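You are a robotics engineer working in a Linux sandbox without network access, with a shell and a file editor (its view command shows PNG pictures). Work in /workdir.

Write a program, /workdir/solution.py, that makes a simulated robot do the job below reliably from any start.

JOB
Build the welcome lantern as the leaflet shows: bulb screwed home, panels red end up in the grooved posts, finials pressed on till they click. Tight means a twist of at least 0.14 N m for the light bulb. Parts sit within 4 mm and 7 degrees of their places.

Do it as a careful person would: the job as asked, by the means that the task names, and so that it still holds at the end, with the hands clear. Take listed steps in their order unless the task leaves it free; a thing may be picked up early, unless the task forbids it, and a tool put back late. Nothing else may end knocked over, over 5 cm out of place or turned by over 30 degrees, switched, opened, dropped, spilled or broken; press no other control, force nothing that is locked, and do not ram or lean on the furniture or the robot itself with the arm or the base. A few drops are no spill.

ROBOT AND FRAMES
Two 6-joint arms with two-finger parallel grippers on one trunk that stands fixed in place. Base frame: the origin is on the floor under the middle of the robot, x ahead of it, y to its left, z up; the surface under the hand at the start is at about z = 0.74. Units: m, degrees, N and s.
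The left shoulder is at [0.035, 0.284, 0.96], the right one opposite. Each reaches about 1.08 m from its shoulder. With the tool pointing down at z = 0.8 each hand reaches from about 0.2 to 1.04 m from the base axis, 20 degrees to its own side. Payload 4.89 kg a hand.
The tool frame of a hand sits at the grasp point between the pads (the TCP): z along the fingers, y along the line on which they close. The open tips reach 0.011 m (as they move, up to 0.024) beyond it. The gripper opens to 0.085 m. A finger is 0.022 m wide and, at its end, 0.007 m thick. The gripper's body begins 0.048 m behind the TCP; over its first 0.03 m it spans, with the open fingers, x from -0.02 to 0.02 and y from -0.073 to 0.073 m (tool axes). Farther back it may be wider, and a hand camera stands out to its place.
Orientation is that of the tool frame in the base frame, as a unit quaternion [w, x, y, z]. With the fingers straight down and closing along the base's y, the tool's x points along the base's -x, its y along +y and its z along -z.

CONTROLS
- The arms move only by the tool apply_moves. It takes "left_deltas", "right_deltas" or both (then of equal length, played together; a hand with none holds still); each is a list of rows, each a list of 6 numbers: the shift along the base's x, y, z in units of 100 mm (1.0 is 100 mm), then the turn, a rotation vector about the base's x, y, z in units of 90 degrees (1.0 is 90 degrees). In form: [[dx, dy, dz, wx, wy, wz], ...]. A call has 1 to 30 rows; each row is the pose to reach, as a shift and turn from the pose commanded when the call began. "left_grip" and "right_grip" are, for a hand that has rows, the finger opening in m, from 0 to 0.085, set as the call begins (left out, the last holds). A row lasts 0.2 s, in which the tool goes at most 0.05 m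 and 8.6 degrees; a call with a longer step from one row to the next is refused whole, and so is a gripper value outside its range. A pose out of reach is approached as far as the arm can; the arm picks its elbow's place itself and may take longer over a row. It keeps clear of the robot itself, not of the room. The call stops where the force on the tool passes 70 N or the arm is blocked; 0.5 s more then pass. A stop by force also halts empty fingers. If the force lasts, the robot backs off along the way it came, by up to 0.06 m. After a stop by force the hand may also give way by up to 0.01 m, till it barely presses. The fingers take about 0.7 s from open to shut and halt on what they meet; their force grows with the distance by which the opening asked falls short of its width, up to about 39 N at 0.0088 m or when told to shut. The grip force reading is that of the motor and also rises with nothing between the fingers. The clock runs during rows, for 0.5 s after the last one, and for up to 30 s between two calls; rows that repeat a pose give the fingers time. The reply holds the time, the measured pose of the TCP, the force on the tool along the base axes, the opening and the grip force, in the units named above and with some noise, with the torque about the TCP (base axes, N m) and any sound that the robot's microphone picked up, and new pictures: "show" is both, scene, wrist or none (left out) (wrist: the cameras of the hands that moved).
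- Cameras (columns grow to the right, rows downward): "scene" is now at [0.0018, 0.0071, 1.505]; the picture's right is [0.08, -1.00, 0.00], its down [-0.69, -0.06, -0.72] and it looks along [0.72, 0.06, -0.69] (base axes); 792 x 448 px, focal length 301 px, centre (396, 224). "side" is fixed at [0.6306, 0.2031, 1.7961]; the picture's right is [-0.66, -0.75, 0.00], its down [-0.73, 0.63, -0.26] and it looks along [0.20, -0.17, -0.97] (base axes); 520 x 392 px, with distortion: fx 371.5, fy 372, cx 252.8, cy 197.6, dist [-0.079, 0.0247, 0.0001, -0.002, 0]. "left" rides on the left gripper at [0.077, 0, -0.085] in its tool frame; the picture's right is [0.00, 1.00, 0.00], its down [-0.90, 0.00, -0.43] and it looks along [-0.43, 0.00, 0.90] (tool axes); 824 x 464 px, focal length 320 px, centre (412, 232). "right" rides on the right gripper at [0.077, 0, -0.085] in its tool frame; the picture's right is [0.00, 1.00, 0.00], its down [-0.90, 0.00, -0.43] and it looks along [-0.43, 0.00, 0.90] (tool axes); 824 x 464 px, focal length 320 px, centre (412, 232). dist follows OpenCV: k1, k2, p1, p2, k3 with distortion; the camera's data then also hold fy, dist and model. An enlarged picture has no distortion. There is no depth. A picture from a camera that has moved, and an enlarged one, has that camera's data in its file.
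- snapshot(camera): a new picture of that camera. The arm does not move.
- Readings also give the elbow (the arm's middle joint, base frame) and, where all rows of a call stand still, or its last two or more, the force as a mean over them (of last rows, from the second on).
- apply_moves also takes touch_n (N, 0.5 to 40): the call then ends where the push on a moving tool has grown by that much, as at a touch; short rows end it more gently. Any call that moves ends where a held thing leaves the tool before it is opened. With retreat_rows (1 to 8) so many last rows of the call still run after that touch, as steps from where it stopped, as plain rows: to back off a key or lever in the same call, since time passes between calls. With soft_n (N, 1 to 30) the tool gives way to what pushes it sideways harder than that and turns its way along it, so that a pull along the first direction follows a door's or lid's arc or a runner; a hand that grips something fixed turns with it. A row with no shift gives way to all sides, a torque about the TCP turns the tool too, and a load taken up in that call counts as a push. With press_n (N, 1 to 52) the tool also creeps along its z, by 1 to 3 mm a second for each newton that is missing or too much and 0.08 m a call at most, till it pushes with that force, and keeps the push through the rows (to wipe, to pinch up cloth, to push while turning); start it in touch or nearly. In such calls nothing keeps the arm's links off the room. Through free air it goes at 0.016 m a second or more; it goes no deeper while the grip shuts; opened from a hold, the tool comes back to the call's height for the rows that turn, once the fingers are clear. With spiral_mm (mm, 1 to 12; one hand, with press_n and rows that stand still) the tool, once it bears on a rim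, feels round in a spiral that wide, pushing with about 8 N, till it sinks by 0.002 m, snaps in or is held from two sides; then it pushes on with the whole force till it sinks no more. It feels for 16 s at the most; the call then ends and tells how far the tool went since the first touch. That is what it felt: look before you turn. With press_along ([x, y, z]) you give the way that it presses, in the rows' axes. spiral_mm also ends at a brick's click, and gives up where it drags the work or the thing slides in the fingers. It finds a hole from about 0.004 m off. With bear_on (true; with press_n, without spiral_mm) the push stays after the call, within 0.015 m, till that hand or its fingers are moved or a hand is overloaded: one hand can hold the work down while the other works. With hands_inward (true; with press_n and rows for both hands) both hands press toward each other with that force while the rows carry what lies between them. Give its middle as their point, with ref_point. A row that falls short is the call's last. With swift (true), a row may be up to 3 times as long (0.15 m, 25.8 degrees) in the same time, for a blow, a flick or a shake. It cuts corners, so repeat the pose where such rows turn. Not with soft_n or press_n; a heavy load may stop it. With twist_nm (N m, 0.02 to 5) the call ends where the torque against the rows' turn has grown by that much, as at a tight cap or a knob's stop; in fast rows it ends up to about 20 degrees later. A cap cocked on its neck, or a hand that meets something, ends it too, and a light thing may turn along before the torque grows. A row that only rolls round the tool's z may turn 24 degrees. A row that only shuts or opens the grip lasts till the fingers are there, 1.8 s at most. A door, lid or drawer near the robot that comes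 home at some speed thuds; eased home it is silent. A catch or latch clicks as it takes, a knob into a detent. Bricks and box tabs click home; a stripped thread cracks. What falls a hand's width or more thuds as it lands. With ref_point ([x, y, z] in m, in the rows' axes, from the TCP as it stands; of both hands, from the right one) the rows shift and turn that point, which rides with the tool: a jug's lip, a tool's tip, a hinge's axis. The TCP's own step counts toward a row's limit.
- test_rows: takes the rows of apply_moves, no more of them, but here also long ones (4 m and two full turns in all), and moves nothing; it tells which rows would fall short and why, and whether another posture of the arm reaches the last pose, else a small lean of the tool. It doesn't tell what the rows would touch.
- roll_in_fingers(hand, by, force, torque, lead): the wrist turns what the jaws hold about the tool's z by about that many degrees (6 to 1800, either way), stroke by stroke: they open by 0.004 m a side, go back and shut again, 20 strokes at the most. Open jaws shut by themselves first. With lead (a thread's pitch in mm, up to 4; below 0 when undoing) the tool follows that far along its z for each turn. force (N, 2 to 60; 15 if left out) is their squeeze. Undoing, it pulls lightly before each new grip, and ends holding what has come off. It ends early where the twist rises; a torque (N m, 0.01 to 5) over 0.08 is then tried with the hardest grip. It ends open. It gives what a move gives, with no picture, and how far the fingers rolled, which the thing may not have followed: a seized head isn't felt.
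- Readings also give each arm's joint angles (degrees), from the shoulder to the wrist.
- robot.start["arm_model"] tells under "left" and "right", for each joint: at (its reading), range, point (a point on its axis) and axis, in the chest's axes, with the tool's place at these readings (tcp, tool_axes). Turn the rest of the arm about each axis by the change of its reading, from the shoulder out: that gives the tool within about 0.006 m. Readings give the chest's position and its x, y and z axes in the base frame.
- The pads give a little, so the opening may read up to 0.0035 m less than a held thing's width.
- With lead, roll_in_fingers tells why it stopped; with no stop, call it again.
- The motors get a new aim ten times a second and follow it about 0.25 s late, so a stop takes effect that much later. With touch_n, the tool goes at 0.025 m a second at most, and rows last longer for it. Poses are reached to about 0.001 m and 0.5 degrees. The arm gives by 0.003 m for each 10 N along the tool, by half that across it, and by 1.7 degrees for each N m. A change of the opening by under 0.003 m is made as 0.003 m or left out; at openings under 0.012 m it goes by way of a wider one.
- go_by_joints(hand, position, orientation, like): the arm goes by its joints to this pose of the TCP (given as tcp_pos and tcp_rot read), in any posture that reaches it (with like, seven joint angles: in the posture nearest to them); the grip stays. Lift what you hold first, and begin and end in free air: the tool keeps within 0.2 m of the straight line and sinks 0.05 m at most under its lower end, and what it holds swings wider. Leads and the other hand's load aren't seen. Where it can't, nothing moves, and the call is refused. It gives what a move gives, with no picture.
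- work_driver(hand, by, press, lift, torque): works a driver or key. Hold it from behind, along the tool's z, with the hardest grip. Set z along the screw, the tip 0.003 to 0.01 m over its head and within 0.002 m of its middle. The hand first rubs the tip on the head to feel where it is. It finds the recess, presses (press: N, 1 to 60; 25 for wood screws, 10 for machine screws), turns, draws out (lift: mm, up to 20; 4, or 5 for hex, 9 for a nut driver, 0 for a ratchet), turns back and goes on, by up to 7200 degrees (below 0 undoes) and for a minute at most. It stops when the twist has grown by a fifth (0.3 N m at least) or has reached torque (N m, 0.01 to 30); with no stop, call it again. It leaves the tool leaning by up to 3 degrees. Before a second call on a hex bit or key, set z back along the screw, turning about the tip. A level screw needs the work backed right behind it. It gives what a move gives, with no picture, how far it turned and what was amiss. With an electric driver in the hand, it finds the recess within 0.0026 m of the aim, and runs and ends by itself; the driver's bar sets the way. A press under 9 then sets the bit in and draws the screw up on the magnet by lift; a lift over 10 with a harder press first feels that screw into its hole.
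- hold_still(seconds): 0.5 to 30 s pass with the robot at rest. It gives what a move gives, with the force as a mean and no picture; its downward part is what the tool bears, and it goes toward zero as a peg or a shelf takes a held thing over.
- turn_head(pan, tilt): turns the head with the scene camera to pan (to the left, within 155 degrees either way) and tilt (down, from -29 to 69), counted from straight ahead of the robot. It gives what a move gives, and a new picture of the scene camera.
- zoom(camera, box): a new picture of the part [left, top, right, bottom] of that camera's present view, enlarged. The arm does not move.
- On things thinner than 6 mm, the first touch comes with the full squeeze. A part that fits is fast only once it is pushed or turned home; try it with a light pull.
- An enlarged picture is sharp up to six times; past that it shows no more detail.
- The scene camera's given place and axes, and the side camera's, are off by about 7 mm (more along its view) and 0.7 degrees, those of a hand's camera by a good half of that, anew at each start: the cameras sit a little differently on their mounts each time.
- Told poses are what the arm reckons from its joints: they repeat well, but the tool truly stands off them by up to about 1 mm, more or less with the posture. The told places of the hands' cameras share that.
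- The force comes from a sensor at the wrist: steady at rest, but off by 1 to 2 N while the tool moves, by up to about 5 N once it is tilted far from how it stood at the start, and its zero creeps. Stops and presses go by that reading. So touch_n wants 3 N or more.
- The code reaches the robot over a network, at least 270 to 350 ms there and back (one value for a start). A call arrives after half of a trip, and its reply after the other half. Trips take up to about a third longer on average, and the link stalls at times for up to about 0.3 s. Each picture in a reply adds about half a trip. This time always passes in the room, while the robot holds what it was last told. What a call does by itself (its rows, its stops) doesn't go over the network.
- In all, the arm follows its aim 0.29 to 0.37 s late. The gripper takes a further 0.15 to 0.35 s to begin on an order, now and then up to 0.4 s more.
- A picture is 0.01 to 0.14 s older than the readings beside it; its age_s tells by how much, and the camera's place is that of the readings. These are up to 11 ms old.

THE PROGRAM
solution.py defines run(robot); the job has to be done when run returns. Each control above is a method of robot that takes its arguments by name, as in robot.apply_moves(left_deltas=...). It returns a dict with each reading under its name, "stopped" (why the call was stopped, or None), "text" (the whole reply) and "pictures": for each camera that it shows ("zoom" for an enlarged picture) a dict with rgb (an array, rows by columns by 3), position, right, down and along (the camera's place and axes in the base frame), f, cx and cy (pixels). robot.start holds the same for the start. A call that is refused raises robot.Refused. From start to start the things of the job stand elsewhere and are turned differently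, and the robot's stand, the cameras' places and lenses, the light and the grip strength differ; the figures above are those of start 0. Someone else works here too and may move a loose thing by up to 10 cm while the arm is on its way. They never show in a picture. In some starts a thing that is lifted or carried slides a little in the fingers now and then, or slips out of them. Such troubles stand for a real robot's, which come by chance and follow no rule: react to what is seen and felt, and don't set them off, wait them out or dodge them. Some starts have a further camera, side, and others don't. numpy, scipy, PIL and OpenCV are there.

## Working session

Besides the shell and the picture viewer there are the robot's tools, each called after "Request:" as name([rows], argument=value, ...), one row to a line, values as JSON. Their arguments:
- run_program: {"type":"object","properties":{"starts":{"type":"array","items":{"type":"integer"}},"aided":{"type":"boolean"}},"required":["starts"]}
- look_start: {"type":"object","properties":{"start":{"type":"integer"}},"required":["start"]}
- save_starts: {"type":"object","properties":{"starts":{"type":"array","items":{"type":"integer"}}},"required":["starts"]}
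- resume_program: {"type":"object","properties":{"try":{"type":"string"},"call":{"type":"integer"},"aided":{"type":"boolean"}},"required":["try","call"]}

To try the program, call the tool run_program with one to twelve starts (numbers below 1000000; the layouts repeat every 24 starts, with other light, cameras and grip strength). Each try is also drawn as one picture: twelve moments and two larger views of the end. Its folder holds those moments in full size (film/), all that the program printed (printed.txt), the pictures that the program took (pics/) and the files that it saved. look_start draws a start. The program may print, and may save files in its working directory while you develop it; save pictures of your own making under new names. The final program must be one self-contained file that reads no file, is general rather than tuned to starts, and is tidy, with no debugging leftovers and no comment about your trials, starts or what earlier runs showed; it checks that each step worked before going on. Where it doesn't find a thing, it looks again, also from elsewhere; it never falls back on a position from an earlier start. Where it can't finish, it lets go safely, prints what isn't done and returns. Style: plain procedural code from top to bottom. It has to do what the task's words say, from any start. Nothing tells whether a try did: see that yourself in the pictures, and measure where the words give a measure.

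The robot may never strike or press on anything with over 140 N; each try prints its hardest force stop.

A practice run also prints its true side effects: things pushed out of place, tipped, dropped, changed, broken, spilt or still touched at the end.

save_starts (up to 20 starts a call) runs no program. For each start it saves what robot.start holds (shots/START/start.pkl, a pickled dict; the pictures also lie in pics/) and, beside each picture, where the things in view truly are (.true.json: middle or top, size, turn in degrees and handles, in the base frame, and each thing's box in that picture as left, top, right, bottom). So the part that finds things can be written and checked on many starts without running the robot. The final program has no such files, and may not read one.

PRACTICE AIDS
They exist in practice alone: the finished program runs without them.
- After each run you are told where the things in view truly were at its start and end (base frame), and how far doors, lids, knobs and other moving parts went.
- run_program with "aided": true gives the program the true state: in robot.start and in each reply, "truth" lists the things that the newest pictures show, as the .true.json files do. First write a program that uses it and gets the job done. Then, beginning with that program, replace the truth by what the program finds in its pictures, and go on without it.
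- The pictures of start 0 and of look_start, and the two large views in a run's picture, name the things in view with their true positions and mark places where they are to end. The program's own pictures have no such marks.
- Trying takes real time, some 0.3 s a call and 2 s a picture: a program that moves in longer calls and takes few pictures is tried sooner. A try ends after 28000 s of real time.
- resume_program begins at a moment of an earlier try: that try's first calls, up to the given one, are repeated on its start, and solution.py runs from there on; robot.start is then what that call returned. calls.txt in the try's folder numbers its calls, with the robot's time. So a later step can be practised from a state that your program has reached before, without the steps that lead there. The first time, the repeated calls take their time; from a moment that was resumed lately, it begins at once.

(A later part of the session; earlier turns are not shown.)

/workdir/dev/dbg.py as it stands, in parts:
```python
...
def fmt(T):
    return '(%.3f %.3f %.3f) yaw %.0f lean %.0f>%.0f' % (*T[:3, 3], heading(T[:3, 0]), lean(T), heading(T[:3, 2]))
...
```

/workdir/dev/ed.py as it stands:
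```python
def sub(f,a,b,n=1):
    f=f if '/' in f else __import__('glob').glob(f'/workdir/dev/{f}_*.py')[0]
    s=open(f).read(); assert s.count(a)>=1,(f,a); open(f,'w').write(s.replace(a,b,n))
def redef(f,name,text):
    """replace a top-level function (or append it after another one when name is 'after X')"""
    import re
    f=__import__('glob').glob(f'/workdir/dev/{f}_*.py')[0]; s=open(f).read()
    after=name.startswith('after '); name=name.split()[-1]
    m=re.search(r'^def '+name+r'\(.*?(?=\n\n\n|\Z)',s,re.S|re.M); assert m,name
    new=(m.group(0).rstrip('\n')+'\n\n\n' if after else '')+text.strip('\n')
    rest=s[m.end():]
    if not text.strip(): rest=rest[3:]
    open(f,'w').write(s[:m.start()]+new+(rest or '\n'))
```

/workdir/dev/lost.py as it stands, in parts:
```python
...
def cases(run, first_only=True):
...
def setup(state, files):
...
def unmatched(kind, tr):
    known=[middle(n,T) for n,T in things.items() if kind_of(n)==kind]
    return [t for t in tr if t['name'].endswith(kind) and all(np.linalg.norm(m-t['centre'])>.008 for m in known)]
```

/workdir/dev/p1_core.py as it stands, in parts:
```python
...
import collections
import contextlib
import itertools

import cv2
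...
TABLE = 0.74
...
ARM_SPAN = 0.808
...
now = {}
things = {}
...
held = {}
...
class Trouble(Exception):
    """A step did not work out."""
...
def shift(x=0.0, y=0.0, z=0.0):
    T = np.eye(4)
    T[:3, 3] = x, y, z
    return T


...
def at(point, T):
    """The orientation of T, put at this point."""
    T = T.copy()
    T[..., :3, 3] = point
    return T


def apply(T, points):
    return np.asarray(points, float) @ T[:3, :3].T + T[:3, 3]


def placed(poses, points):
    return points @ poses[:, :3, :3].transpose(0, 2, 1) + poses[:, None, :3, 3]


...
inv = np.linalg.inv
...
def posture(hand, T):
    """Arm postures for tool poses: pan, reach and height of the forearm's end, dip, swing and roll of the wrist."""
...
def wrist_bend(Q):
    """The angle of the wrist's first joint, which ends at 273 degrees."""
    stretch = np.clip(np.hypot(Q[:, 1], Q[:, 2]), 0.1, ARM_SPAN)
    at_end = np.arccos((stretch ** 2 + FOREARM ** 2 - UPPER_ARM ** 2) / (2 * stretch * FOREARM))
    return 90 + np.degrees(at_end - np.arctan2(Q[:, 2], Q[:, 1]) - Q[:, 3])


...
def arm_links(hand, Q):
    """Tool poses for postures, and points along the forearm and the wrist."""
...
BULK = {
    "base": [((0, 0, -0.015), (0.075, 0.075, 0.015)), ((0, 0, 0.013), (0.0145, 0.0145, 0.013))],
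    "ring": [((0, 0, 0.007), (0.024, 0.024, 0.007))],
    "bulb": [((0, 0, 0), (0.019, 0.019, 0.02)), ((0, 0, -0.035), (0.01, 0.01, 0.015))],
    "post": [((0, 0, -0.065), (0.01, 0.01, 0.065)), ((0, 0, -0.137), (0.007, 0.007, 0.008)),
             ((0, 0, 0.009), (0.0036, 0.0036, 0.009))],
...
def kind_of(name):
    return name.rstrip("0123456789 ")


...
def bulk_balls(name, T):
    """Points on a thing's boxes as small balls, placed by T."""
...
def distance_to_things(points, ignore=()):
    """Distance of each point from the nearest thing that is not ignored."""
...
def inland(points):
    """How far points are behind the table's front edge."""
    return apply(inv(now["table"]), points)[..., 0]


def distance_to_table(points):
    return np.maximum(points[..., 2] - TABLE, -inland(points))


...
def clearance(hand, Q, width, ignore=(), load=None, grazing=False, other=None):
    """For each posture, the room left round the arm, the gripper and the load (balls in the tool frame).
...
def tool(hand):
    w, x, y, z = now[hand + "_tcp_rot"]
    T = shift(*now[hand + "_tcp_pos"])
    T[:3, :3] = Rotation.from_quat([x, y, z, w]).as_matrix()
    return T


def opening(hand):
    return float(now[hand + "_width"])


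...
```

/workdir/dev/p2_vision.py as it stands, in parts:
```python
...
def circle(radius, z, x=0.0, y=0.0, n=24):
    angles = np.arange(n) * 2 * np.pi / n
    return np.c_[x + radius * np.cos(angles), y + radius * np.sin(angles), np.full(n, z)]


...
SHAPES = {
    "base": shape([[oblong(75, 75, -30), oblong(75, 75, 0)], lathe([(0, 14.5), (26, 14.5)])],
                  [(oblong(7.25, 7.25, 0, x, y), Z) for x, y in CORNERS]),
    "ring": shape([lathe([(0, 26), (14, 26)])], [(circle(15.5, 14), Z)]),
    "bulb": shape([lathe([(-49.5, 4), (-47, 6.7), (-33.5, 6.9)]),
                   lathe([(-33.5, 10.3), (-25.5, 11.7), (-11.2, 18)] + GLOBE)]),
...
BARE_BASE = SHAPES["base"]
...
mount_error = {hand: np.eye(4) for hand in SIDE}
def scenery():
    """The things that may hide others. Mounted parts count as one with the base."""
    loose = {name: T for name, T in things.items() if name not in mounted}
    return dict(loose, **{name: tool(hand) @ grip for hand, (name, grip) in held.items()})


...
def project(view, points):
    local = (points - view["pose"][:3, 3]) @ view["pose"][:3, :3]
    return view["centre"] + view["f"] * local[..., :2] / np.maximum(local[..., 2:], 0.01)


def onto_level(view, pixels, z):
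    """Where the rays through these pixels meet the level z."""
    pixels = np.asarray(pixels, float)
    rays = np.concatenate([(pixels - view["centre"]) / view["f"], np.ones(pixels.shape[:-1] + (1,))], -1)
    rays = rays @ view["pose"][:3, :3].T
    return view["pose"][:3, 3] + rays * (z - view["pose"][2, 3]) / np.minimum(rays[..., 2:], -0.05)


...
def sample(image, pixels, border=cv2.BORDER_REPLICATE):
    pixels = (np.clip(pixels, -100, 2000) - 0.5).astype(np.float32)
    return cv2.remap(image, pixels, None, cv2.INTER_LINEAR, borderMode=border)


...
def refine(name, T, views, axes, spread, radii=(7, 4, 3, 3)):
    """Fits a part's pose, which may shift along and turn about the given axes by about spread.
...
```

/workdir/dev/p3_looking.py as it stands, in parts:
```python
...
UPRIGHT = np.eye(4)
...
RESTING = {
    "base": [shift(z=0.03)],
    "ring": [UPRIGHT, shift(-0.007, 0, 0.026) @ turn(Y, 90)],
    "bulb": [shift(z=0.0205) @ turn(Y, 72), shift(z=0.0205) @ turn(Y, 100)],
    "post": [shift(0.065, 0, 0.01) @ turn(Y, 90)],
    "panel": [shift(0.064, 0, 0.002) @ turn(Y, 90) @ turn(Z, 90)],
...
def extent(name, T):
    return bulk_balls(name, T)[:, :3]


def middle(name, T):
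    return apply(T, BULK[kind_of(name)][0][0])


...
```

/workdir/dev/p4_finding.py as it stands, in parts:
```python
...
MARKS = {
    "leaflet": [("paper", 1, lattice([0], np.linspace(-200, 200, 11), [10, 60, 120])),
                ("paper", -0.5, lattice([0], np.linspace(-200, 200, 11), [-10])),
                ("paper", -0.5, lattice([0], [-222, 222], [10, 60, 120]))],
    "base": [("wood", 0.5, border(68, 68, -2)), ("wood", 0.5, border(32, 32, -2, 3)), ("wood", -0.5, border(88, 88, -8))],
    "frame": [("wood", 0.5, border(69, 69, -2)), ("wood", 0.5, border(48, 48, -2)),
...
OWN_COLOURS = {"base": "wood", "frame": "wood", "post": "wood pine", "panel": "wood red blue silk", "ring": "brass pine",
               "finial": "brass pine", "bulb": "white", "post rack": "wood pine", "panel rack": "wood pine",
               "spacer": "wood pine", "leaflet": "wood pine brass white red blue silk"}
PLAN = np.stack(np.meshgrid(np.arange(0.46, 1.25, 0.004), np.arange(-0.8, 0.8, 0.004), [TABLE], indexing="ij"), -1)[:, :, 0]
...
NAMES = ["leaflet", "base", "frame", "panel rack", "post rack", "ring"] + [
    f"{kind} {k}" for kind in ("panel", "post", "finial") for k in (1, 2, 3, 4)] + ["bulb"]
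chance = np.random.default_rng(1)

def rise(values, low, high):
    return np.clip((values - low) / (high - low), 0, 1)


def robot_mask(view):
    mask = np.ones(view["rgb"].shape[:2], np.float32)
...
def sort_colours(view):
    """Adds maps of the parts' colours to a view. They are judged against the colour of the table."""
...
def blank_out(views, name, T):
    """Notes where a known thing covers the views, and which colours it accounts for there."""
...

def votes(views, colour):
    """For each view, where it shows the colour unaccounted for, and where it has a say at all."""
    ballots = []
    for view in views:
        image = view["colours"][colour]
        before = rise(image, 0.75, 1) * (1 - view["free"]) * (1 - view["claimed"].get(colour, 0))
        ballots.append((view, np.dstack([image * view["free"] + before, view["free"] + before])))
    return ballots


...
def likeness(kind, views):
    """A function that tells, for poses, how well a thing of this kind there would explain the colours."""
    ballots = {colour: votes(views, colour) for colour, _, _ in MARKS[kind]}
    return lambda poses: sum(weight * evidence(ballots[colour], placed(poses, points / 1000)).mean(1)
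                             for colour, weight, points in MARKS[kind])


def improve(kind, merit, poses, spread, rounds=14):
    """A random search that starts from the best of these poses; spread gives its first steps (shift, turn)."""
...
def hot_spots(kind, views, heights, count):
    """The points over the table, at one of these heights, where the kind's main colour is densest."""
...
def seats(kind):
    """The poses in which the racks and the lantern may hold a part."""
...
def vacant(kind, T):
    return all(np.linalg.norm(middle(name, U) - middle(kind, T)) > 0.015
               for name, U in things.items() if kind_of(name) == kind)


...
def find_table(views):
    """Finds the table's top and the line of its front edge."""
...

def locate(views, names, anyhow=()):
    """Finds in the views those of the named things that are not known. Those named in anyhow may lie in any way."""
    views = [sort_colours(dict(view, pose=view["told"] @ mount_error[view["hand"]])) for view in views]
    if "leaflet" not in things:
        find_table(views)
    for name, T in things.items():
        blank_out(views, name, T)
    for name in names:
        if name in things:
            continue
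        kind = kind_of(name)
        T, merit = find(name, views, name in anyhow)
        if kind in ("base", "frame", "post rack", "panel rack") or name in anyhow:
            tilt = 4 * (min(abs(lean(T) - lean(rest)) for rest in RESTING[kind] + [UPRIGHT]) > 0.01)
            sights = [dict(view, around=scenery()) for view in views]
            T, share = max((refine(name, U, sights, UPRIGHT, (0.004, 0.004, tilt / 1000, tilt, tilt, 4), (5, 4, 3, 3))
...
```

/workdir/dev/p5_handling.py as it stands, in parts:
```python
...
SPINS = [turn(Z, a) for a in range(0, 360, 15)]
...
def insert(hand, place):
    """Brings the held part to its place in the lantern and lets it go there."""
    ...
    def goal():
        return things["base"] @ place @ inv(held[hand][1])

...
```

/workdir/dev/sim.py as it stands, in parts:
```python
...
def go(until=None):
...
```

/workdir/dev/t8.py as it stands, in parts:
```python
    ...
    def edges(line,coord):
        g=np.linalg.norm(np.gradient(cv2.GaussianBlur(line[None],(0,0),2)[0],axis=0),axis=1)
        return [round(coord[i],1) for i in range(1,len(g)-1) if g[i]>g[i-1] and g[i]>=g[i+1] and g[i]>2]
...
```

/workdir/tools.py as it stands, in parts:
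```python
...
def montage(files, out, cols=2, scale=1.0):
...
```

```bash
cd /workdir && cp -r dev /tmp/dev_bak1 && python3 - <<'E'
import sys; sys.path.insert(0,'dev')
from ed import *
redef('p4','find','''
def unsteadiness(kind, poses):
    """How far poses are from ones in which a thing could rest: it sinks into others, or lacks support on one side."""
    def gaps(points):
        return np.minimum(distance_to_things(points, ["spacer"]), distance_to_table(points))

    core = np.vstack([points for _, weight, points in MARKS[kind] if weight > 0]) / 1000
    skin = placed(poses, extent(kind, UPRIGHT))
    outward = (skin - placed(poses, middle(kind, UPRIGHT)[None])) @ circle(1, 0, n=6).T
    lacking = (gaps(skin)[..., None] + np.maximum(-outward, 0)).min(1).max(1)
    return 0.6 * rise(-gaps(placed(poses, core[::len(core) // 12])), 0.001, 0.006).mean(1) + 0.2 * rise(lacking, 0.004, 0.04)


def stray_poses(kind, views, merit):
    """Poses that explain the colours well, at any height and slant, with their merits."""
    size, marks = np.median(BULK[kind][0][1]), MARKS[kind][0][2] / 1000
    for spot, rest in itertools.product(hot_spots(kind, views, np.arange(0.01, 0.2, 0.012), 4), RESTING[kind] + [UPRIGHT, None]):
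        poses = np.tile(UPRIGHT, (900, 1, 1))
        poses[:, :3, :3] = Rotation.random(900, chance).as_matrix() if rest is None else (
            Rotation.from_euler("z", chance.uniform(0, 2 * np.pi, (900, 1))).as_matrix() @ rest[:3, :3])
        poses = at(spot - (poses[:, :3, :3] @ chance.choice(marks, 900)[..., None])[..., 0], poses)
        tilt = 12 * (rest is None)
        T, value = improve(kind, merit, poses, np.array([size / 6 + 0.006] * 3 + [tilt, tilt, 12]), 16)
        yield T, value - 0.02 * (rest is None)


def candidates(kind, views, anyhow):
    """Likely poses of a thing with their merits, best first: in a seat, on the table or, with anyhow, in any way."""
    colours = likeness(kind, views)

    def merit(poses):
        return colours(poses) - unsteadiness(kind, poses)

    level = np.array([np.median(BULK[kind][0][1]) / 4 + 0.003] * 2 + [0, 0, 0, 8])
    found = [(T, colours(T[None])[0] + 0.05) for T in seats(kind) if vacant(kind, T)]
    for rank, rest in enumerate(RESTING[kind]):
        for spot in hot_spots(kind, views, [apply(rest, MARKS[kind][0][2][0] / 1000)[2]], 5):
            T, value = improve(kind, merit, np.array([shift(*spot[:2], TABLE) @ S @ rest for S in SPINS]), level)
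            found.append((T, value - 0.03 * rank))
    if anyhow:
        found += stray_poses(kind, views, merit)
    return sorted(found, key=lambda f: -f[1])
''')
E
cat > dev/t17.py <<'E'
exec(open('/workdir/dev/lost.py').read())
for a in sys.argv[1:]:
    run,*only=a.split(':')
    for g,state,files in cases(run):
        if only and str(g) not in only: continue
        vs,tr=setup(state,files); t0=time.time()
        lost=[n for n in NAMES if n not in things]
        if kind_of(lost[-1]) not in ('post','panel','frame'): continue
        name=lost[-1]; kind=kind_of(name)
        ts=unmatched(kind,tr)
        views=[sort_colours(dict(v,pose=v['told']@mount_error[v['hand']])) for v in vs]
        for n,T in things.items(): blank_out(views,n,T)
        sights=[dict(v,around=scenery()) for v in views]
        found=candidates(kind,views,True); t1=time.time()
        print('##',run,g,lost,[(np.round(t['centre'],3).tolist(),int(t['yaw']),t['tilt']) for t in ts],'%.0fs'%(t1-t0))
        out=[]
        for T,m in found:
            if len(out)<4 and all(np.linalg.norm(T[:3,3]-U[:3,3])>.008 for U in out):
                out.append(T)
                U,share=refine(name,T,sights,UPRIGHT,(0.004,)*3+(4,)*3,(5,4,3,3))
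                print('   ',fmt(T),'m %.2f u %.2f share %.2f'%(m,unsteadiness(kind,T[None])[0],share),'err %.0f %.0f'%tuple(1000*min(np.linalg.norm(middle(kind,V)-t['centre']) for t in ts) for V in (T,U)))
E
cat dev/par.sh; dev/par.sh dev/t17.py $(cd runs; ls -d 024_*) | cut -c1-220
```

```text
#!/bin/bash
# usage: dev/par.sh script.py args...  (splits args over two processes)
s=$1; shift; a=(); b=(); i=0
for x in "$@"; do if (( i % 2 )); then b+=($x); else a+=($x); fi; i=$((i+1)); done
export OMP_NUM_THREADS=1
python3 $s "${a[@]}" > /tmp/a.txt 2>&1 & python3 $s "${b[@]}" > /tmp/b.txt 2>&1; wait; cat /tmp/a.txt /tmp/b.txt
## 024_start74 1 ['post 1'] [([0.794, 0.221, 0.75], -60, 90)] 10s
    (0.737 0.189 0.751) yaw -61 lean 92>-151 m 0.93 u 0.00 share 0.82 err 4 1
    (0.853 0.252 0.750) yaw 27 lean 90>27 m 0.83 u 0.00 share 0.79 err 1 1
    (0.854 0.258 0.889) yaw 115 lean 0>0 m 0.43 u 0.00 share 0.44 err 102 102
    (0.794 0.220 0.863) yaw -54 lean 0>0 m 0.39 u 0.05 share 0.41 err 48 52
## 024_start74 9 ['post 3'] [([0.947, 0.279, 0.772], 20, 90)] 10s
    (0.934 0.338 0.773) yaw -164 lean 91>106 m 0.57 u 0.00 share 0.63 err 6 7
    (0.956 0.239 0.882) yaw 27 lean 0>0 m 0.55 u 0.00 share 0.37 err 61 61
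    (0.973 0.210 0.750) yaw -84 lean 90>-84 m 0.36 u 0.00 share 0.46 err 29 28
    (0.968 0.224 0.750) yaw -87 lean 90>-87 m 0.34 u 0.00 share 0.46 err 29 31
## 024_start76 3 ['post 4'] [([0.89, -0.02, 0.75], -106, 90)] 10s
    (0.955 -0.037 0.750) yaw 76 lean 92>-16 m 0.87 u 0.00 share 0.59 err 3 3
    (0.853 -0.800 0.904) yaw 92 lean 130>-57 m 0.43 u 0.20 share 0.08 err 767 766
    (0.738 -0.793 0.918) yaw 178 lean 90>178 m 0.37 u 0.20 share 0.18 err 799 799
    (0.846 -0.825 1.020) yaw -1 lean 0>0 m 0.32 u 0.20 share 0.04 err 832 833
## 024_start76 4 ['panel 2'] [([0.843, -0.16, 0.758], 13, 76)] 15s
    (0.832 -0.100 0.776) yaw -168 lean 73>103 m 0.88 u 0.00 share 0.84 err 3 2
    (0.833 -0.095 0.749) yaw -168 lean 90>102 m 0.78 u 0.02 share 0.64 err 10 11
    (0.841 -0.096 0.742) yaw -173 lean 90>97 m 0.72 u 0.00 share 0.58 err 17 17
    (0.892 -0.115 0.742) yaw 146 lean 90>56 m 0.53 u 0.00 share 0.35 err 23 23
## 024_start76 8 ['panel 4'] [([0.959, -0.216, 0.755], -17, 101)] 16s
    (0.977 -0.155 0.745) yaw 163 lean 98>74 m 0.90 u 0.00 share 0.79 err 2 2
    (0.988 -0.159 0.742) yaw 154 lean 90>64 m 0.76 u 0.00 share 0.54 err 13 10
    (0.905 -0.142 0.820) yaw -102 lean 66>106 m 0.55 u 0.00 share 0.45 err 58 57
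    (0.947 -0.229 0.858) yaw 106 lean 0>0 m 0.49 u 0.00 share 0.36 err 42 45
## 024_start78 3 ['post 1'] [([0.736, 0.033, 0.851], 142, 0)] 10s
    (0.738 0.034 0.913) yaw -106 lean 11>-131 m 0.56 u 0.01 share 0.48 err 14 14
    (0.948 -0.595 0.901) yaw -127 lean 65>122 m 0.35 u 0.20 share 0.08 err 721 721
    (0.973 -0.637 0.876) yaw 52 lean 64>117 m 0.35 u 0.20 share 0.19 err 769 769
    (0.961 -0.616 0.888) yaw -130 lean 65>119 m 0.35 u 0.20 share 0.10 err 745 747
## 024_start78 7 ['post 2'] [([0.736, 0.033, 0.851], 142, 0), ([0.698, 0.046, 0.78], 84, 90)] 10s
    (0.899 -0.632 0.893) yaw -122 lean 62>120 m 0.39 u 0.20 share 0.11 err 740 741
    (0.884 -0.588 0.924) yaw -177 lean 60>116 m 0.39 u 0.20 share 0.11 err 695 693
    (0.858 -0.542 0.952) yaw 62 lean 60>116 m 0.39 u 0.20 share 0.18 err 646 646
    (0.942 -0.710 0.844) yaw 41 lean 124>-72 m 0.38 u 0.20 share 0.10 err 718 718
## 024_start78 11 ['post 3'] [([0.736, 0.033, 0.851], 142, 0), ([0.837, 0.121, 0.821], -174, 0), ([0.698, 0.046, 0.78], 84, 90)] 10s
    (0.834 0.122 0.888) yaw 156 lean 0>0 m 0.76 u 0.00 share 0.63 err 4 2
    (0.968 -0.693 0.896) yaw 63 lean 97>-34 m 0.57 u 0.00 share 0.08 err 714 714
    (0.994 -0.703 0.870) yaw 44 lean 115>-44 m 0.55 u 0.00 share 0.07 err 729 731
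    (0.972 -0.677 0.905) yaw -22 lean 90>-22 m 0.53 u 0.00 share 0.08 err 710 710
## 024_start78 13 ['post 4'] [([0.736, 0.033, 0.851], 142, 0), ([0.405, 0.16, 0.01], 108, 90), ([0.699, 0.045, 0.78], 51, 90)] 9s
    (1.032 -0.724 0.855) yaw 26 lean 116>-58 m 0.57 u 0.00 share 0.01 err 756 757
    (1.026 -0.698 0.892) yaw -30 lean 90>-30 m 0.40 u 0.00 share 0.02 err 738 737
    (0.873 -0.717 0.906) yaw 30 lean 126>-40 m 0.40 u 0.20 share 0.11 err 728 728
    (0.860 -0.710 0.912) yaw -153 lean 129>-45 m 0.39 u 0.20 share 0.12 err 720 720
## 024_start80 5 ['post 3'] [([0.912, 0.372, 0.828], 5, 0), ([0.71, 0.163, 0.75], -79, 90)] 9s
    (0.644 0.151 0.754) yaw 102 lean 91>-170 m 0.89 u 0.00 share 0.73 err 6 2
    (0.774 0.175 0.750) yaw 11 lean 90>11 m 0.79 u 0.00 share 0.72 err 0 2
    (0.910 0.370 0.897) yaw 179 lean 13>-173 m 0.63 u 0.00 share 0.48 err 14 14
    (0.807 0.181 0.750) yaw 10 lean 90>10 m 0.49 u 0.00 share 0.54 err 34 33
## 024_start73 3 ['post 4'] [([0.781, 0.011, 0.851], 111, 0)] 10s
    (0.782 0.012 0.918) yaw 139 lean 0>0 m 0.72 u 0.00 share 0.59 err 2 1
    (0.922 -0.578 0.918) yaw 2 lean 64>124 m 0.41 u 0.20 share 0.12 err 662 661
    (0.994 -0.683 0.848) yaw -155 lean 118>-57 m 0.40 u 0.20 share 0.20 err 672 674
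    (0.944 -0.595 0.904) yaw 88 lean 60>121 m 0.39 u 0.20 share 0.18 err 683 681
## 024_start75 1 ['post 1'] [([0.709, 0.178, 0.843], -154, 0)] 10s
    (0.709 0.178 0.908) yaw 123 lean 2>86 m 0.62 u 0.00 share 0.74 err 2 1
    (1.031 -0.885 0.743) yaw 75 lean 125>-81 m 0.43 u 0.12 share 0.20 err 1060 1060
    (0.953 -0.660 0.896) yaw -135 lean 64>121 m 0.40 u 0.20 share 0.14 err 930 929
    (0.800 -0.690 0.994) yaw 93 lean 49>128 m 0.39 u 0.20 share 0.21 err 921 919
## 024_start77 2 ['panel 4'] [([0.881, 0.066, 0.742], -66, 90)] 15s
    (0.939 0.092 0.744) yaw 114 lean 90>24 m 0.92 u 0.00 share 0.89 err 3 1
    (0.775 -0.084 0.957) yaw 85 lean 29>-108 m 0.55 u 0.01 share 0.43 err 221 222
    (0.852 0.055 0.856) yaw -90 lean 0>0 m 0.54 u 0.00 share 0.39 err 59 60
    (0.892 0.070 0.742) yaw -65 lean 90>-155 m 0.48 u 0.00 share 0.48 err 76 81
## 024_start77 3 ['frame'] [([0.71, 0.001, 0.904], -84, 0)] 34s
    (0.709 -0.001 0.908) yaw -85 lean 0>0 m 0.41 u 0.00 share 0.87 err 2 1
    (1.061 -0.806 0.751) yaw 166 lean 0>0 m 0.37 u 0.00 share 0.13 err 894 893
    (0.982 -0.722 0.807) yaw 165 lean 67>-69 m 0.36 u 0.00 share 0.17 err 776 778
    (0.866 -0.752 0.836) yaw 133 lean 94>-131 m 0.33 u 0.00 share 0.10 err 770 771
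## 024_start81 2 ['post 1'] [([0.776, 0.108, 0.836], -162, 0)] 10s
    (0.828 -0.017 0.755) yaw -74 lean 90>-74 m 0.57 u 0.01 share 0.53 err 108 106
    (0.825 -0.014 0.745) yaw -74 lean 90>-74 m 0.56 u 0.00 share 0.51 err 113 113
    (0.780 0.108 0.889) yaw -63 lean 0>0 m 0.56 u 0.00 share 0.55 err 13 11
    (0.788 0.111 0.750) yaw 108 lean 90>108 m 0.56 u 0.00 share 0.54 err 109 106
## 024_start81 6 ['post 2'] [([0.776, 0.108, 0.836], -162, 0), ([0.296, 0.11, 0.01], -48, 90)] 10s
    (0.773 0.112 0.905) yaw 150 lean 0>0 m 0.64 u 0.00 share 0.54 err 6 5
    (0.778 0.106 0.900) yaw 129 lean 0>0 m 0.64 u 0.00 share 0.56 err 3 1
    (0.822 0.013 0.745) yaw -170 lean 144>-40 m 0.57 u 0.00 share 0.45 err 82 83
    (0.831 -0.026 0.754) yaw -142 lean 97>-74 m 0.57 u 0.00 share 0.52 err 110 108
## 024_start83 3 ['post 1'] [([0.834, 0.106, 0.75], 60, 90)] 9s
    (0.891 0.073 0.751) yaw 58 lean 92>-30 m 0.92 u 0.00 share 0.69 err 3 2
    (0.900 0.064 0.750) yaw -31 lean 90>-31 m 0.58 u 0.00 share 0.65 err 13 13
    (0.763 0.152 0.750) yaw 149 lean 90>149 m 0.57 u 0.00 share 0.69 err 20 15
    (0.876 -0.591 0.868) yaw 48 lean 58>114 m 0.35 u 0.20 share 0.21 err 754 752
## 024_start83 4 ['post 3'] [([0.89, 0.403, 0.843], -107, 0)] 9s
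    (0.889 0.402 0.910) yaw -19 lean 5>-155 m 0.63 u 0.00 share 0.60 err 5 2
    (0.996 -0.690 0.887) yaw -123 lean 0>0 m 0.37 u 0.00 share 0.11 err 1098 1097
    (1.098 -0.556 0.816) yaw -163 lean 113>-69 m 0.37 u 0.20 share 0.24 err 922 922
    (1.023 -0.654 0.816) yaw -153 lean 127>-47 m 0.34 u 0.20 share 0.10 err 1024 1025
```

```bash
cd /workdir && python3 - <<'E'
import sys; sys.path.insert(0,'dev')
from ed import *
redef('p4','blank_out','''
def cover(view, faces):
    """A mask of where these faces lie in the view."""
    mask = np.zeros(view["free"].shape, np.uint8)
    for face in np.clip(project(view, faces), -5000, 5000).round().astype(np.int32):
        cv2.fillConvexPoly(mask, face, 1)
    return mask


def claim(view, mask, colours):
    """Notes that a part of the view shows something known, which accounts for these colours."""
    view["free"] = view["free"] * (1 - mask)
    view["claimed"].update({colour: mask | view["claimed"].get(colour, 0) for colour in colours.split()})


def blank_out(views, name, T):
    kind = kind_of(name)
    for view in views:
        mask = cover(view, apply(T, (BARE_BASE if kind == "base" else SHAPES[kind])["faces"]))
        claim(view, cv2.dilate(mask, np.ones((5, 5), np.uint8)), OWN_COLOURS[kind])


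def blank_out_room(views):
    """Sets aside what is seen beyond the table's edges."""
    tiles = PLAN[::5, ::5][now["table"...]]
''')
s=open('dev/p4_finding.py').read()
i=s.index('def blank_out_room'); j=s.index('def votes')
s=s[:i]+'''def blank_out_room(view):
    """Sets aside what the view shows beyond the table's edges."""
    spots = onto_level(view, np.indices(view["free"].shape)[::-1].transpose(1, 2, 0), TABLE)
    on_table = sample(now["table top"], (spots - PLAN[0, 0])[..., 1::-1] / 0.004 + 0.5, cv2.BORDER_CONSTANT) > 0.5
    claim(view, (~on_table).astype(np.uint8), "wood pine brass white")


'''+s[j:]
open('dev/p4_finding.py','w').write(s)
sub('p4','''def locate(views, names, anyhow=()):
    """Finds in the views those of the named things that are not known. Those named in anyhow may lie in any way."""
    views = [sort_colours(dict(view, pose=view["told"] @ mount_error[view["hand"]])) for view in views]
    if "leaflet" not in things:
        find_table(views)
    for name, T in things.items():
        blank_out(views, name, T)
''','''def sorted_views(views):
    """Copies of the views with their colours sorted, and with all that is known blanked out."""
    views = [sort_colours(dict(view, pose=view["told"] @ mount_error[view["hand"]])) for view in views]
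    if "leaflet" not in things:
        find_table(views)
    else:
        for view in views:
            blank_out_room(view)
    for name, T in things.items():
        blank_out(views, name, T)
    return views


def locate(views, names, anyhow=()):
    """Finds in the views those of the named things that are not known. Those named in anyhow may lie in any way."""
    views = sorted_views(views)
''')
sub('/workdir/dev/t17.py',"""        views=[sort_colours(dict(v,pose=v['told']@mount_error[v['hand']])) for v in vs]
        for n,T in things.items(): blank_out(views,n,T)
""","""        views=sorted_views(vs)
""")
E
cat > dev/t18.py <<'E'
# picture of the wood votes of a case
exec(open('/workdir/dev/lost.py').read())
run,g0,colour=sys.argv[1:4]
for g,state,files in cases(run):
    if str(g)!=g0: continue
    vs,tr=setup(state,files); views=sorted_views(vs); out=[]
    for k,(v,im) in enumerate(votes(views,colour)):
        o=v['rgb'][...,::-1].copy()*(0.45+0.55*im[...,1:2]); o[...,1]=np.maximum(o[...,1],255*im[...,0]); cv2.imwrite(f'/tmp/w{k}.png',o); out.append(f'/tmp/w{k}.png')
    montage(out,'/tmp/m.png',2,1.0)
E
python3 dev/t18.py 024_start78 7 wood
```

```text
[ WARN:0@0.632] global loadsave.cpp:1063 imwrite_ Unsupported depth image for selected encoder is fallbacked to CV_8U.
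```

View /tmp/m.png

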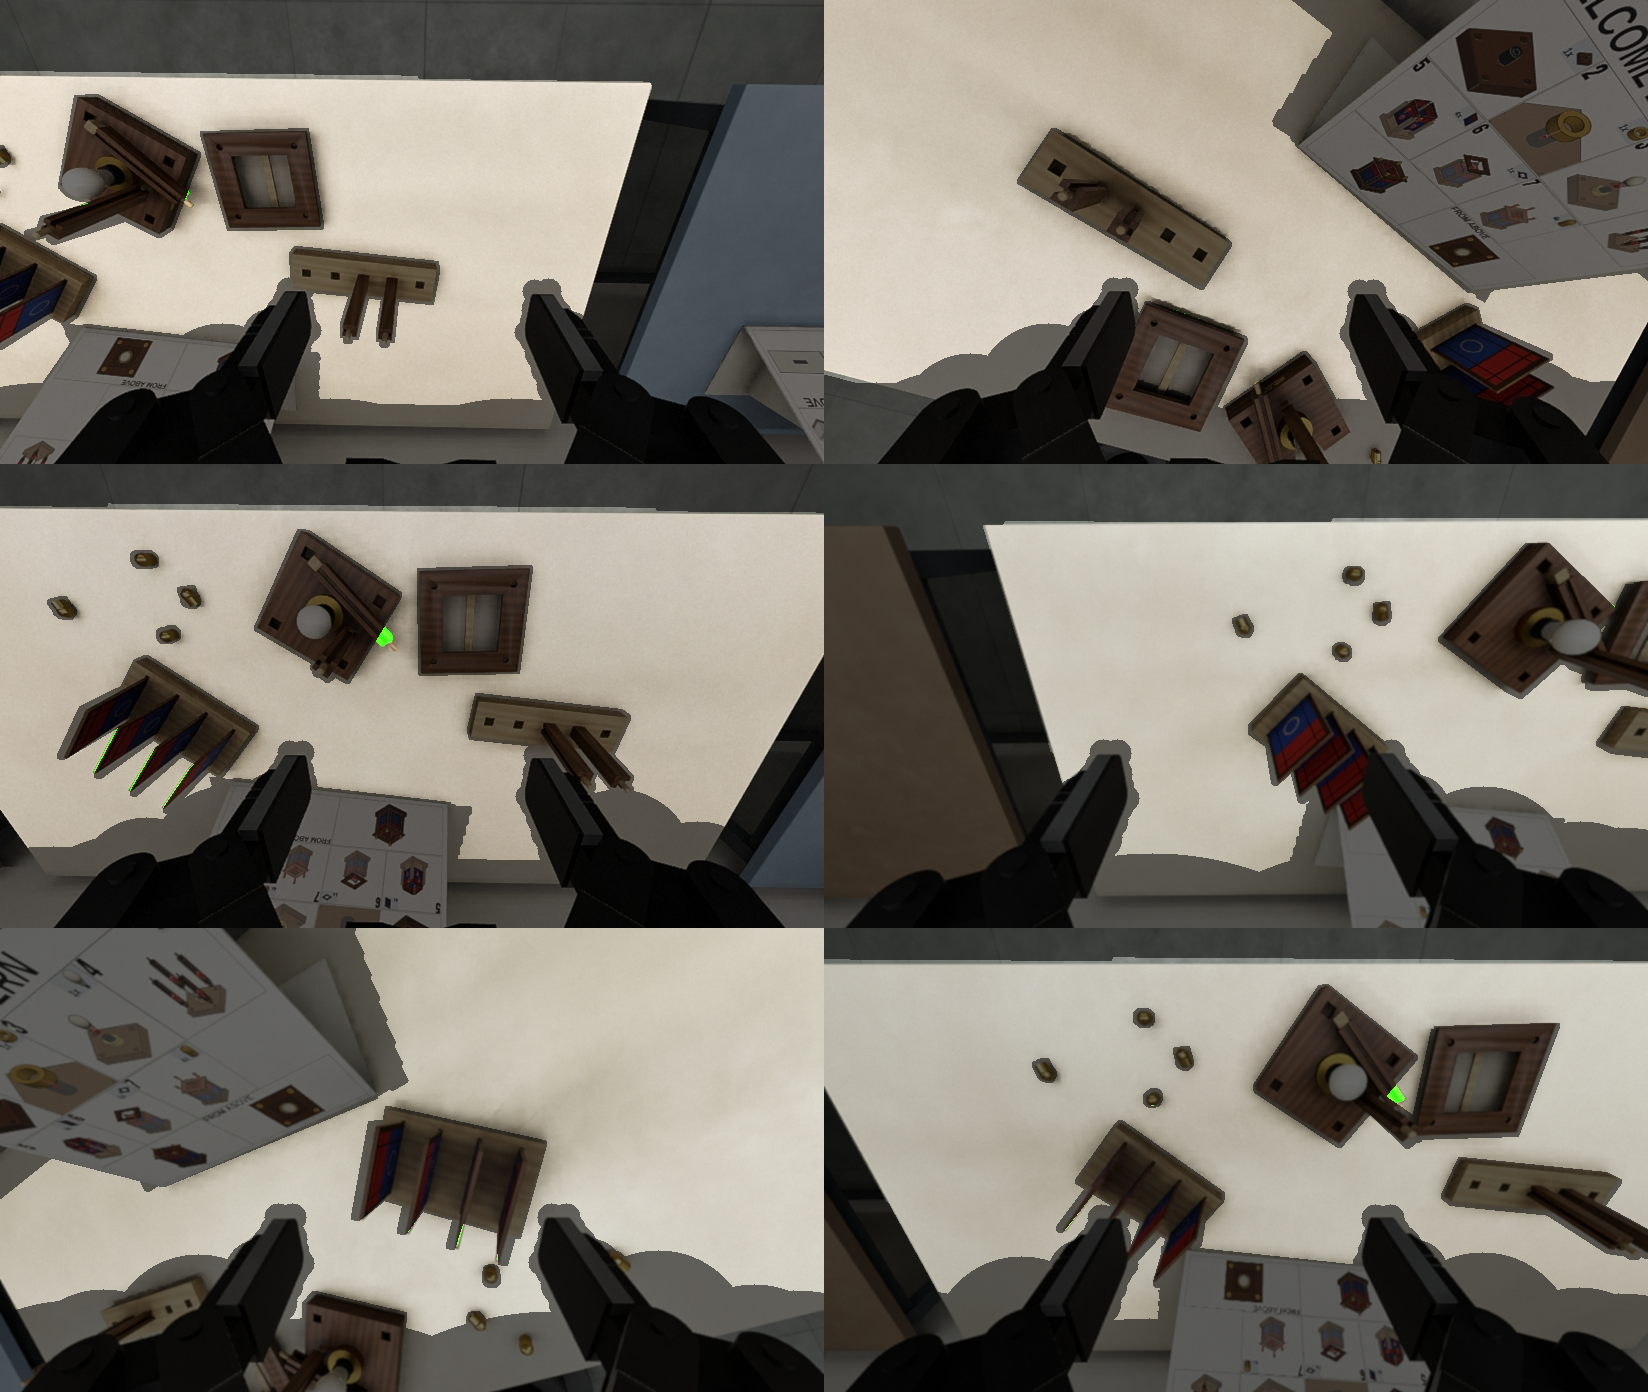

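```bash
cd /workdir && grep -n -E "=====|set down|base again|seated|lowered|DROPPED|TROUBLE|found post|found base|      >|in-hand" runs/024_start81/log.txt | cut -c1-165 | sed -n 1,62p
```

```text
1:===== survey 0.0
4:  found base (0.841 -0.062 0.770) yaw 78 lean 0>0 merit 0.81 err [-3  3  0] yaw -102 tilt 0
14:  found post rack (0.875 0.253 0.740) yaw 177 lean 0>0 merit 0.69 
34:  found base (0.844 -0.064 0.770) yaw -12 lean 0>0 merit 0.88 err [0 1 0] yaw -102 tilt 0
44:  found post rack (0.876 0.252 0.740) yaw -2 lean 0>0 merit 0.71 
55:===== base 123.7
61:DROPPED finial 2 at (0.688 -0.134 0.795) yaw 21 lean 83>19
62:TROUBLE base the finial was dropped for practice
64:===== search 186.8
72:===== base 229.4
78:   set down finial 2 (0.752 -0.267 0.748) yaw -167 lean 84>-168 left -0.0002
84:   set down base (0.710 0.000 0.770) yaw 78 lean 0>0 left 0.0007
85: 22 t 325 base again right (0.710 0.000 0.770) yaw 83 lean 0>0 share 0.90 err [0 0 0] yaw -97 tilt 0
86:===== ring 324.9
93:    in-hand [-0.1  0.1  0.5] [ 0.  -0.5  0.1] base [ 0.2 -0. ] cam [-0.4 -0.3  0.5] share 0.75
94:   lowered ring left 0.0009 [0.9 0.1 1.5] side [0.5 0.5 0.9]
95: 30 t 381 seated ring left (0.710 0.001 0.771) yaw -142 lean 0>174 share 0.89 err [-1  0  1] yaw -88 tilt 0
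96: 31 t 381 seated ring right (0.711 0.001 0.772) yaw -142 lean 1>-158 share 0.87 err [0 0 2] yaw -88 tilt 0
97:===== bulb 380.9
104:    in-hand [-0.3  0.1  0.9] [-0.2 -0.2  0.3] base [-0.1  0.2] cam [ 1.   0.4 -0. ] share 0.86
105:   lowered bulb left -0.0001 [-0.4 -0.3  1.2] side [-0.5 -0.2 -0.1]
106: 39 t 451 seated bulb left (0.709 0.001 0.838) yaw -22 lean 1>-73 share 0.78 err [-1  0  1] yaw -180 tilt 0
107: 40 t 451 seated bulb right (0.709 0.000 0.838) yaw -22 lean 0>-16 share 0.81 err [-1 -1  1] yaw -180 tilt 0
108:===== bulb fast 451.1
109:      > roll_in_fingers 562.5 the twist at the wrist rose to the torque asked for []
111: 41 t 567 base again right (0.710 0.001 0.770) yaw 82 lean 0>0 share 0.94 err [0 0 0] yaw -98 tilt 0
114:===== post 1 570.8
121:DROPPED post 1 at (0.772 0.048 0.960) yaw 172 lean 0>30
122:TROUBLE post 1 the post was dropped for practice
124:===== search 622.8
126:  found post 1 (0.787 0.112 0.750) yaw -72 lean 90>108 merit 0.56 err [ 31 -57 -86] yaw -162 tilt 0
131:===== post 1 665.3
134:TROUBLE post 1 the post is not where it was seen
136:===== search 690.7
138:  found post 1 (0.824 0.003 0.750) yaw -72 lean 90>-72 merit 0.55 err [ 28 -44 -86] yaw -162 tilt 0
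143:===== post 1 733.8
146:TROUBLE post 1 the post is not where it was seen
148:===== search 758.8
150:  found post 1 (0.788 0.111 0.762) yaw -162 lean 90>108 merit 0.56 err [ 32 -57 -74] yaw -162 tilt 0
155:===== post 1 800.9
158:TROUBLE post 1 the post is not where it was seen
160:===== search 828.8
162:  found post 1 (0.804 0.110 0.750) yaw 8 lean 90>8 merit 0.55 err [-35  -8 -86] yaw -162 tilt 0
167:===== post 2 871.7
174:DROPPED post 2 at (0.723 0.182 1.115) yaw -44 lean 0>113
175:      > apply_moves 917.1 None ['heard: thud']
176:TROUBLE post 2 the post was dropped for practice
178:===== search 923.8
180:  found post 2 (0.799 0.103 0.750) yaw -80 lean 90>100 merit 0.56 err [ 35 -68 -86] yaw -162 tilt 0
185:===== post 2 966.0
188:TROUBLE post 2 the post is not where it was seen
190:===== search 991.1
192:  found post 2 (0.825 -0.025 0.772) yaw 19 lean 88>-72 merit 0.54 err [ 34 -74 -66] yaw -161 tilt 0
197:===== post 2 1034.2
200:TROUBLE post 2 the post is not where it was seen
202:===== search 1064.4
204:  found post 2 (0.772 0.109 0.901) yaw 76 lean 7>88 merit 0.58 err [ 0 -9  2] yaw -161 tilt 0
209:===== post 2 1107.1
212:TROUBLE post 2 the post is not where it was seen
214:===== search 1131.2
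216:  found post 2 (0.820 -0.028 0.750) yaw -81 lean 90>-81 merit 0.52 err [ 38 -75 -86] yaw -161 tilt 0
221:===== post 3 1174.2
```

```bash
cd /workdir && python3 - <<'E'
import sys; sys.path.insert(0,'dev')
from ed import *
redef('p1','route','''
def hazard(points):
    """How bad it would be to lose a load at these points: high up, near the table's edge or over the lantern's opening."""
    inward = abs(apply(inv(things["base"]), points)[..., :2]).max(-1) if "base" in things else 1
    return 10 * (points[..., 2] - TABLE) + 6 * rise(-inland(points), -0.12, -0.03) + 6 * rise(-inward, -0.065, -0.045)


def through(*corners):
    """Postures in small steps from one of these to the next."""
    return np.vstack([np.linspace(p, q, int(np.max(abs(q - p) * [70, 100, 100, 25, 25, 15])) + 2)
                      for p, q in zip(corners, corners[1:])])


def ways_out(hand, q, width, load):
    """Short ways from a posture into the open: straight on, or after a step aside, raised, and then to some side."""
    def via(q, up, pan=0.0, back=0.0):
        height = min(q[2] + up, 0.6)
        return np.r_[q[0] + pan, min(max(q[1] - back, 0.25), np.sqrt(ARM_SPAN ** 2 - height ** 2)), height, q[3:]]

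    near = np.array([via(q, 0.01, pan, back) for pan in (0, -0.04, 0.04) for back in (0, -0.03, 0.03)])
    aside = near[clearance(hand, near, width, load=load, grazing=True).argmax()]
    sides = [(0, 0), (0, 0.12)] if load is None else list(itertools.product((0, -0.08, 0.08, -0.17, 0.17), (0, -0.06, 0.06, 0.12)))
    return [through(q, p, via(p, up), via(p, up, *side))
            for p in (q, aside) for up in (0, 0.02, 0.05, 0.09, 0.15, 0.23, 0.32) for side in sides]


def route(hand, goal, width):
    """Postures along a short free way to the goal; with a load, along the one with the least hazard."""
    first, last = posture(hand, tool(hand))[0], posture(hand, goal)[0]
    load = bulk_balls(*held[hand]) if hand in held else None
    ends = clearance(hand, np.array([first, last]), width, load=load)
    centre = np.zeros((1, 3)) if load is None else load[:, :3].mean(0, keepdims=True)

    def cost(path):
        weights = 1 if load is None else 1 + hazard(path[..., 1:, :])
        return (np.linalg.norm(np.diff(path, axis=-2), axis=-1) * weights).sum(-1)

    def shortfall(Q):
        path = arm_links(hand, Q)[0][:, :3, 3]
        wanted = np.minimum(ends[0] + 0.3 * np.linalg.norm(path - tool(hand)[:3, 3], axis=1),
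                            ends[1] + 0.3 * np.linalg.norm(path - goal[:3, 3], axis=1))
        room = clearance(hand, Q, width, load=load)
        if wrist_bend(Q).max() > 271 or room.min() < min(0.008, ends.min() - 0.001):
            return np.inf
        return max((np.minimum(wanted - 0.003, 0.03) - room).max(), 0)

    legs = [ways_out(hand, q, width, load) for q in (first, last)]
    leaving, arriving = [[placed(arm_links(hand, Q)[0], centre)[:, 0] for Q in ways] for ways in legs]
    crossings = np.linspace(np.array([path[-1] for path in leaving])[:, None], [path[-1] for path in arriving], 9, axis=2)
    costs = cost(crossings) + np.add.outer([1.2 * cost(path) for path in leaving], [1.2 * cost(path) for path in arriving])
    leg_shortfall = functools.cache(lambda end, k: shortfall(legs[end][k]))
    best, checks = (np.inf, None), 0
    for i, j in zip(*np.unravel_index(np.argsort(costs, axis=None, kind="stable"), costs.shape)):
        if leg_shortfall(0, i) < best[0] and leg_shortfall(1, j) < best[0]:
            crossing, checks = through(legs[0][i][-1], legs[1][j][-1]), checks + 1
            worst = max(shortfall(crossing), leg_shortfall(0, i), leg_shortfall(1, j))
            if worst < best[0]:
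                best = (worst, np.vstack([legs[0][i], crossing, legs[1][j][::-1]]))
        if best[0] == 0 or checks > 1500:
            break
    if best[1] is None:
        raise Trouble("no free way for the " + hand + " hand")
    return best[1]
''')
sub('p1','import contextlib\n','import contextlib\nimport functools\n')
sub('p4','''def rise(values, low, high):
    return np.clip((values - low) / (high - low), 0, 1)


''','')
redef('p1','after wrap','''
def rise(values, low, high):
    return np.clip((values - low) / (high - low), 0, 1)
''')
E
cat dev/sim.py
```

```text
# planning-only simulator: perfect knowledge, no pictures
exec(open('/workdir/dev/off.py').read())
import time
LOG=[]
def log(*a): LOG.append(' '.join(map(str,a)))
def note(*a): pass
def call(control, **a):
    now['text']=''; now['t']=now.get('t',0)+1; stopped=None
    if control=='apply_moves':
        for h in SIDE:
            if h+'_deltas' in a:
                r=np.array(a[h+'_deltas'][-1]); T=tool(h); w=opening(h)
                if h+'_grip' in a:
                    w=a[h+'_grip']
                    if w==0 and now.get('aim'): w=WIDTH[kind_of(now['aim'])]
                settool(h, at(T[:3,3]+r[:3]/10, turn(r[3:]*90)@T), w)
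                if not within_reach(posture(h,tool(h)),0.817)[0]: log('UNREACH',h,fmt(tool(h)@DOWN)); now['bad']=now.get('bad',0)+1
        if 'press_n' in a: now['clicked']=True
    if control=='roll_in_fingers': stopped='torque asked for'
    return {'stopped':stopped,'text':''}
for h in SIDE: now[h+'_force']=[0,0,0]; now[h+'_grip_force']=0
def take_picture(hand, points=None, margin=0): return camera_at(hand, tool(hand), opening(hand))
def examine(name, views): now['aim']=name
def read_grooves(name, views): return True
def measure_held(hand): pass
def find_base_again(hand):
    look_from_elsewhere(hand,'base',things['base'],[]); place_base(things['base'])
def bulb_height(hand):
    look_from_elsewhere(hand, "bulb", things['bulb'], [], SLANTED); return 0.0606
def lower(hand, goal): straight(hand, goal); return 0.0
def check_standing(hand, name): pass
def look_again(): raise RuntimeError('lost')
LAY=pickle.load(open('/workdir/dev/layouts.pkl','rb'))
def setup(k, seed=None):
    tries.clear(); bad_grips.clear(); things.clear(); mounted.clear(); held.clear(); LOG.clear(); now['bad']=0; now['t']=0
    T,now['table'],now['table top']=LAY[k]; things.update({n:U.copy() for n,U in T.items()}); place_base(things['base'])
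    for h in SIDE: settool(h,parked(h))
    if seed is not None:
        rng=np.random.default_rng(seed)
        for n in small_loose_parts(): del things[n]
        for n in ['ring','bulb']+['finial %d'%i for i in (1,2,3,4)]: scatter(n,rng)
def scatter(n,rng,box=((.61,-.45),(1.04,.33)),room=0.025,rest=None):
    things.pop(n,None)
    while True:
        R=RESTING[kind_of(n)][int(n=='finial 3')] if rest is None else rest
        U=shift(*rng.uniform(*box),TABLE)@turn(Z,rng.uniform(0,360))@R
        P=extent(n,U)
        if distance_to_things(P).min()>room and inland(P).min()>.02 and np.hypot(*U[:2,3])<1.06: things[n]=U; return
def go(until=None):
    done.clear(); done.add('survey'); out=[]
    while (step:=next_step(None)) and len(out)<2:
        title,action,args=step
        if title==until: break
        tries[title]+=1
        if tries[title]>5: out.append(title+' loops'); break
        log('=====',title); where=fmt(things[title]) if title in things else ''
        try: action(*args); done.add(title)
        except Trouble as e:
            out.append(f'{title} {where}: {e}'); come_clear()
    return out
if __name__=='__main__':
    for a in sys.argv[1:]:
        k,seed=(list(map(int,a.split(':')))+[None])[:2]
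        t0=time.time(); setup(k,seed); out=go()
        print(a,out or 'ok','aside',[l.split('(')[0].split('down')[1].strip() for l in LOG if 'set down' in l],'unreach',now['bad'],'%.0fs'%(time.time()-t0),flush=True)
```

```bash
cd /workdir && cat > dev/t19.py <<'E'
__name__='x'; exec(open('/workdir/dev/sim.py').read())
_route=route; stats=collections.defaultdict(list)
def route(hand, goal, width):
    t0=time.time(); Q=_route(hand,goal,width); dt=time.time()-t0
    if hand in held:
        n,g=held[hand]; P=arm_links(hand,Q)[0]@g; m=placed(P,middle(n,UPRIGHT)[None])[:,0]
        ds=np.linalg.norm(np.diff(m,axis=0),axis=1); over=abs(apply(inv(things['base']),m)[1:,:2]).max(1)<.045
        stats[kind_of(n)].append((m[:,2].max()-max(m[0,2],m[-1,2]),ds.sum(),(ds*over).sum(),inland(m).min(),dt))
    else: stats['empty'].append((0,0,0,0,dt))
    return Q
for a in sys.argv[1:]:
    k,seed=(list(map(int,a.split(':')))+[None])[:2]
    t0=time.time(); setup(k,seed); out=go(); print(a,out or 'ok','%.0fs'%(time.time()-t0),flush=True)
for k,v in stats.items(): print(k,len(v),'rise,len,over,inland,t  mean',np.mean(v,0).round(3),'max',np.max(v,0).round(3),'min inland',np.min(v,0)[3].round(3))
E
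dev/par.sh dev/t19.py 0 1 2 3 4 5 6 7 8 9 10 11
```

```text
Traceback (most recent call last):
  File "/workdir/dev/t19.py", line 13, in <module>
    t0=time.time(); setup(k,seed); out=go(); print(a,out or 'ok','%.0fs'%(time.time()-t0),flush=True)
                                       ~~^^
  File "<string>", line 57, in go
  File "/workdir/dev/p7_job.py", line 49, in bring_base_near
    set_down(hand, goals)
    ~~~~~~~~^^^^^^^^^^^^^
  File "/workdir/dev/p5_handling.py", line 213, in set_down
    travel(hand, shift(z=0.015) @ P @ inv(held[hand][1]), step=0.02 if name == "base" else 0.036)
    ~~~~~~^^^^^^^^^^^^^^^^^^^^^^^^^^^^^^^^^^^^^^^^^^^^^^^^^^^^^^^^^^^^^^^^^^^^^^^^^^^^^^^^^^^^^^^
  File "/workdir/dev/p1_core.py", line 424, in travel
    poses = np.concatenate([[tool(hand)], arm_links(hand, route(hand, goal, max(opening(hand), grip or 0)))[0]])
                                                          ~~~~~^^^^^^^^^^^^^^^^^^^^^^^^^^^^^^^^^^^^^^^^^^^
  File "/workdir/dev/t19.py", line 7, in route
    ds=np.linalg.norm(np.diff(m,axis=0),axis=1); over=abs(apply(inv(things['base']),m)[1:,:2]).max(1)<.045
                                                                    ~~~~~~^^^^^^^^
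KeyError: 'base'
Traceback (most recent call last):
  File "/workdir/dev/t19.py", line 13, in <module>
    t0=time.time(); setup(k,seed); out=go(); print(a,out or 'ok','%.0fs'%(time.time()-t0),flush=True)
                                       ~~^^
  File "<string>", line 57, in go
  File "/workdir/dev/p7_job.py", line 49, in bring_base_near
    set_down(hand, goals)
    ~~~~~~~~^^^^^^^^^^^^^
  File "/workdir/dev/p5_handling.py", line 213, in set_down
    travel(hand, shift(z=0.015) @ P @ inv(held[hand][1]), step=0.02 if name == "base" else 0.036)
    ~~~~~~^^^^^^^^^^^^^^^^^^^^^^^^^^^^^^^^^^^^^^^^^^^^^^^^^^^^^^^^^^^^^^^^^^^^^^^^^^^^^^^^^^^^^^^
  File "/workdir/dev/p1_core.py", line 424, in travel
    poses = np.concatenate([[tool(hand)], arm_links(hand, route(hand, goal, max(opening(hand), grip or 0)))[0]])
                                                          ~~~~~^^^^^^^^^^^^^^^^^^^^^^^^^^^^^^^^^^^^^^^^^^^
  File "/workdir/dev/t19.py", line 7, in route
    ds=np.linalg.norm(np.diff(m,axis=0),axis=1); over=abs(apply(inv(things['base']),m)[1:,:2]).max(1)<.045
                                                                    ~~~~~~^^^^^^^^
KeyError: 'base'
```

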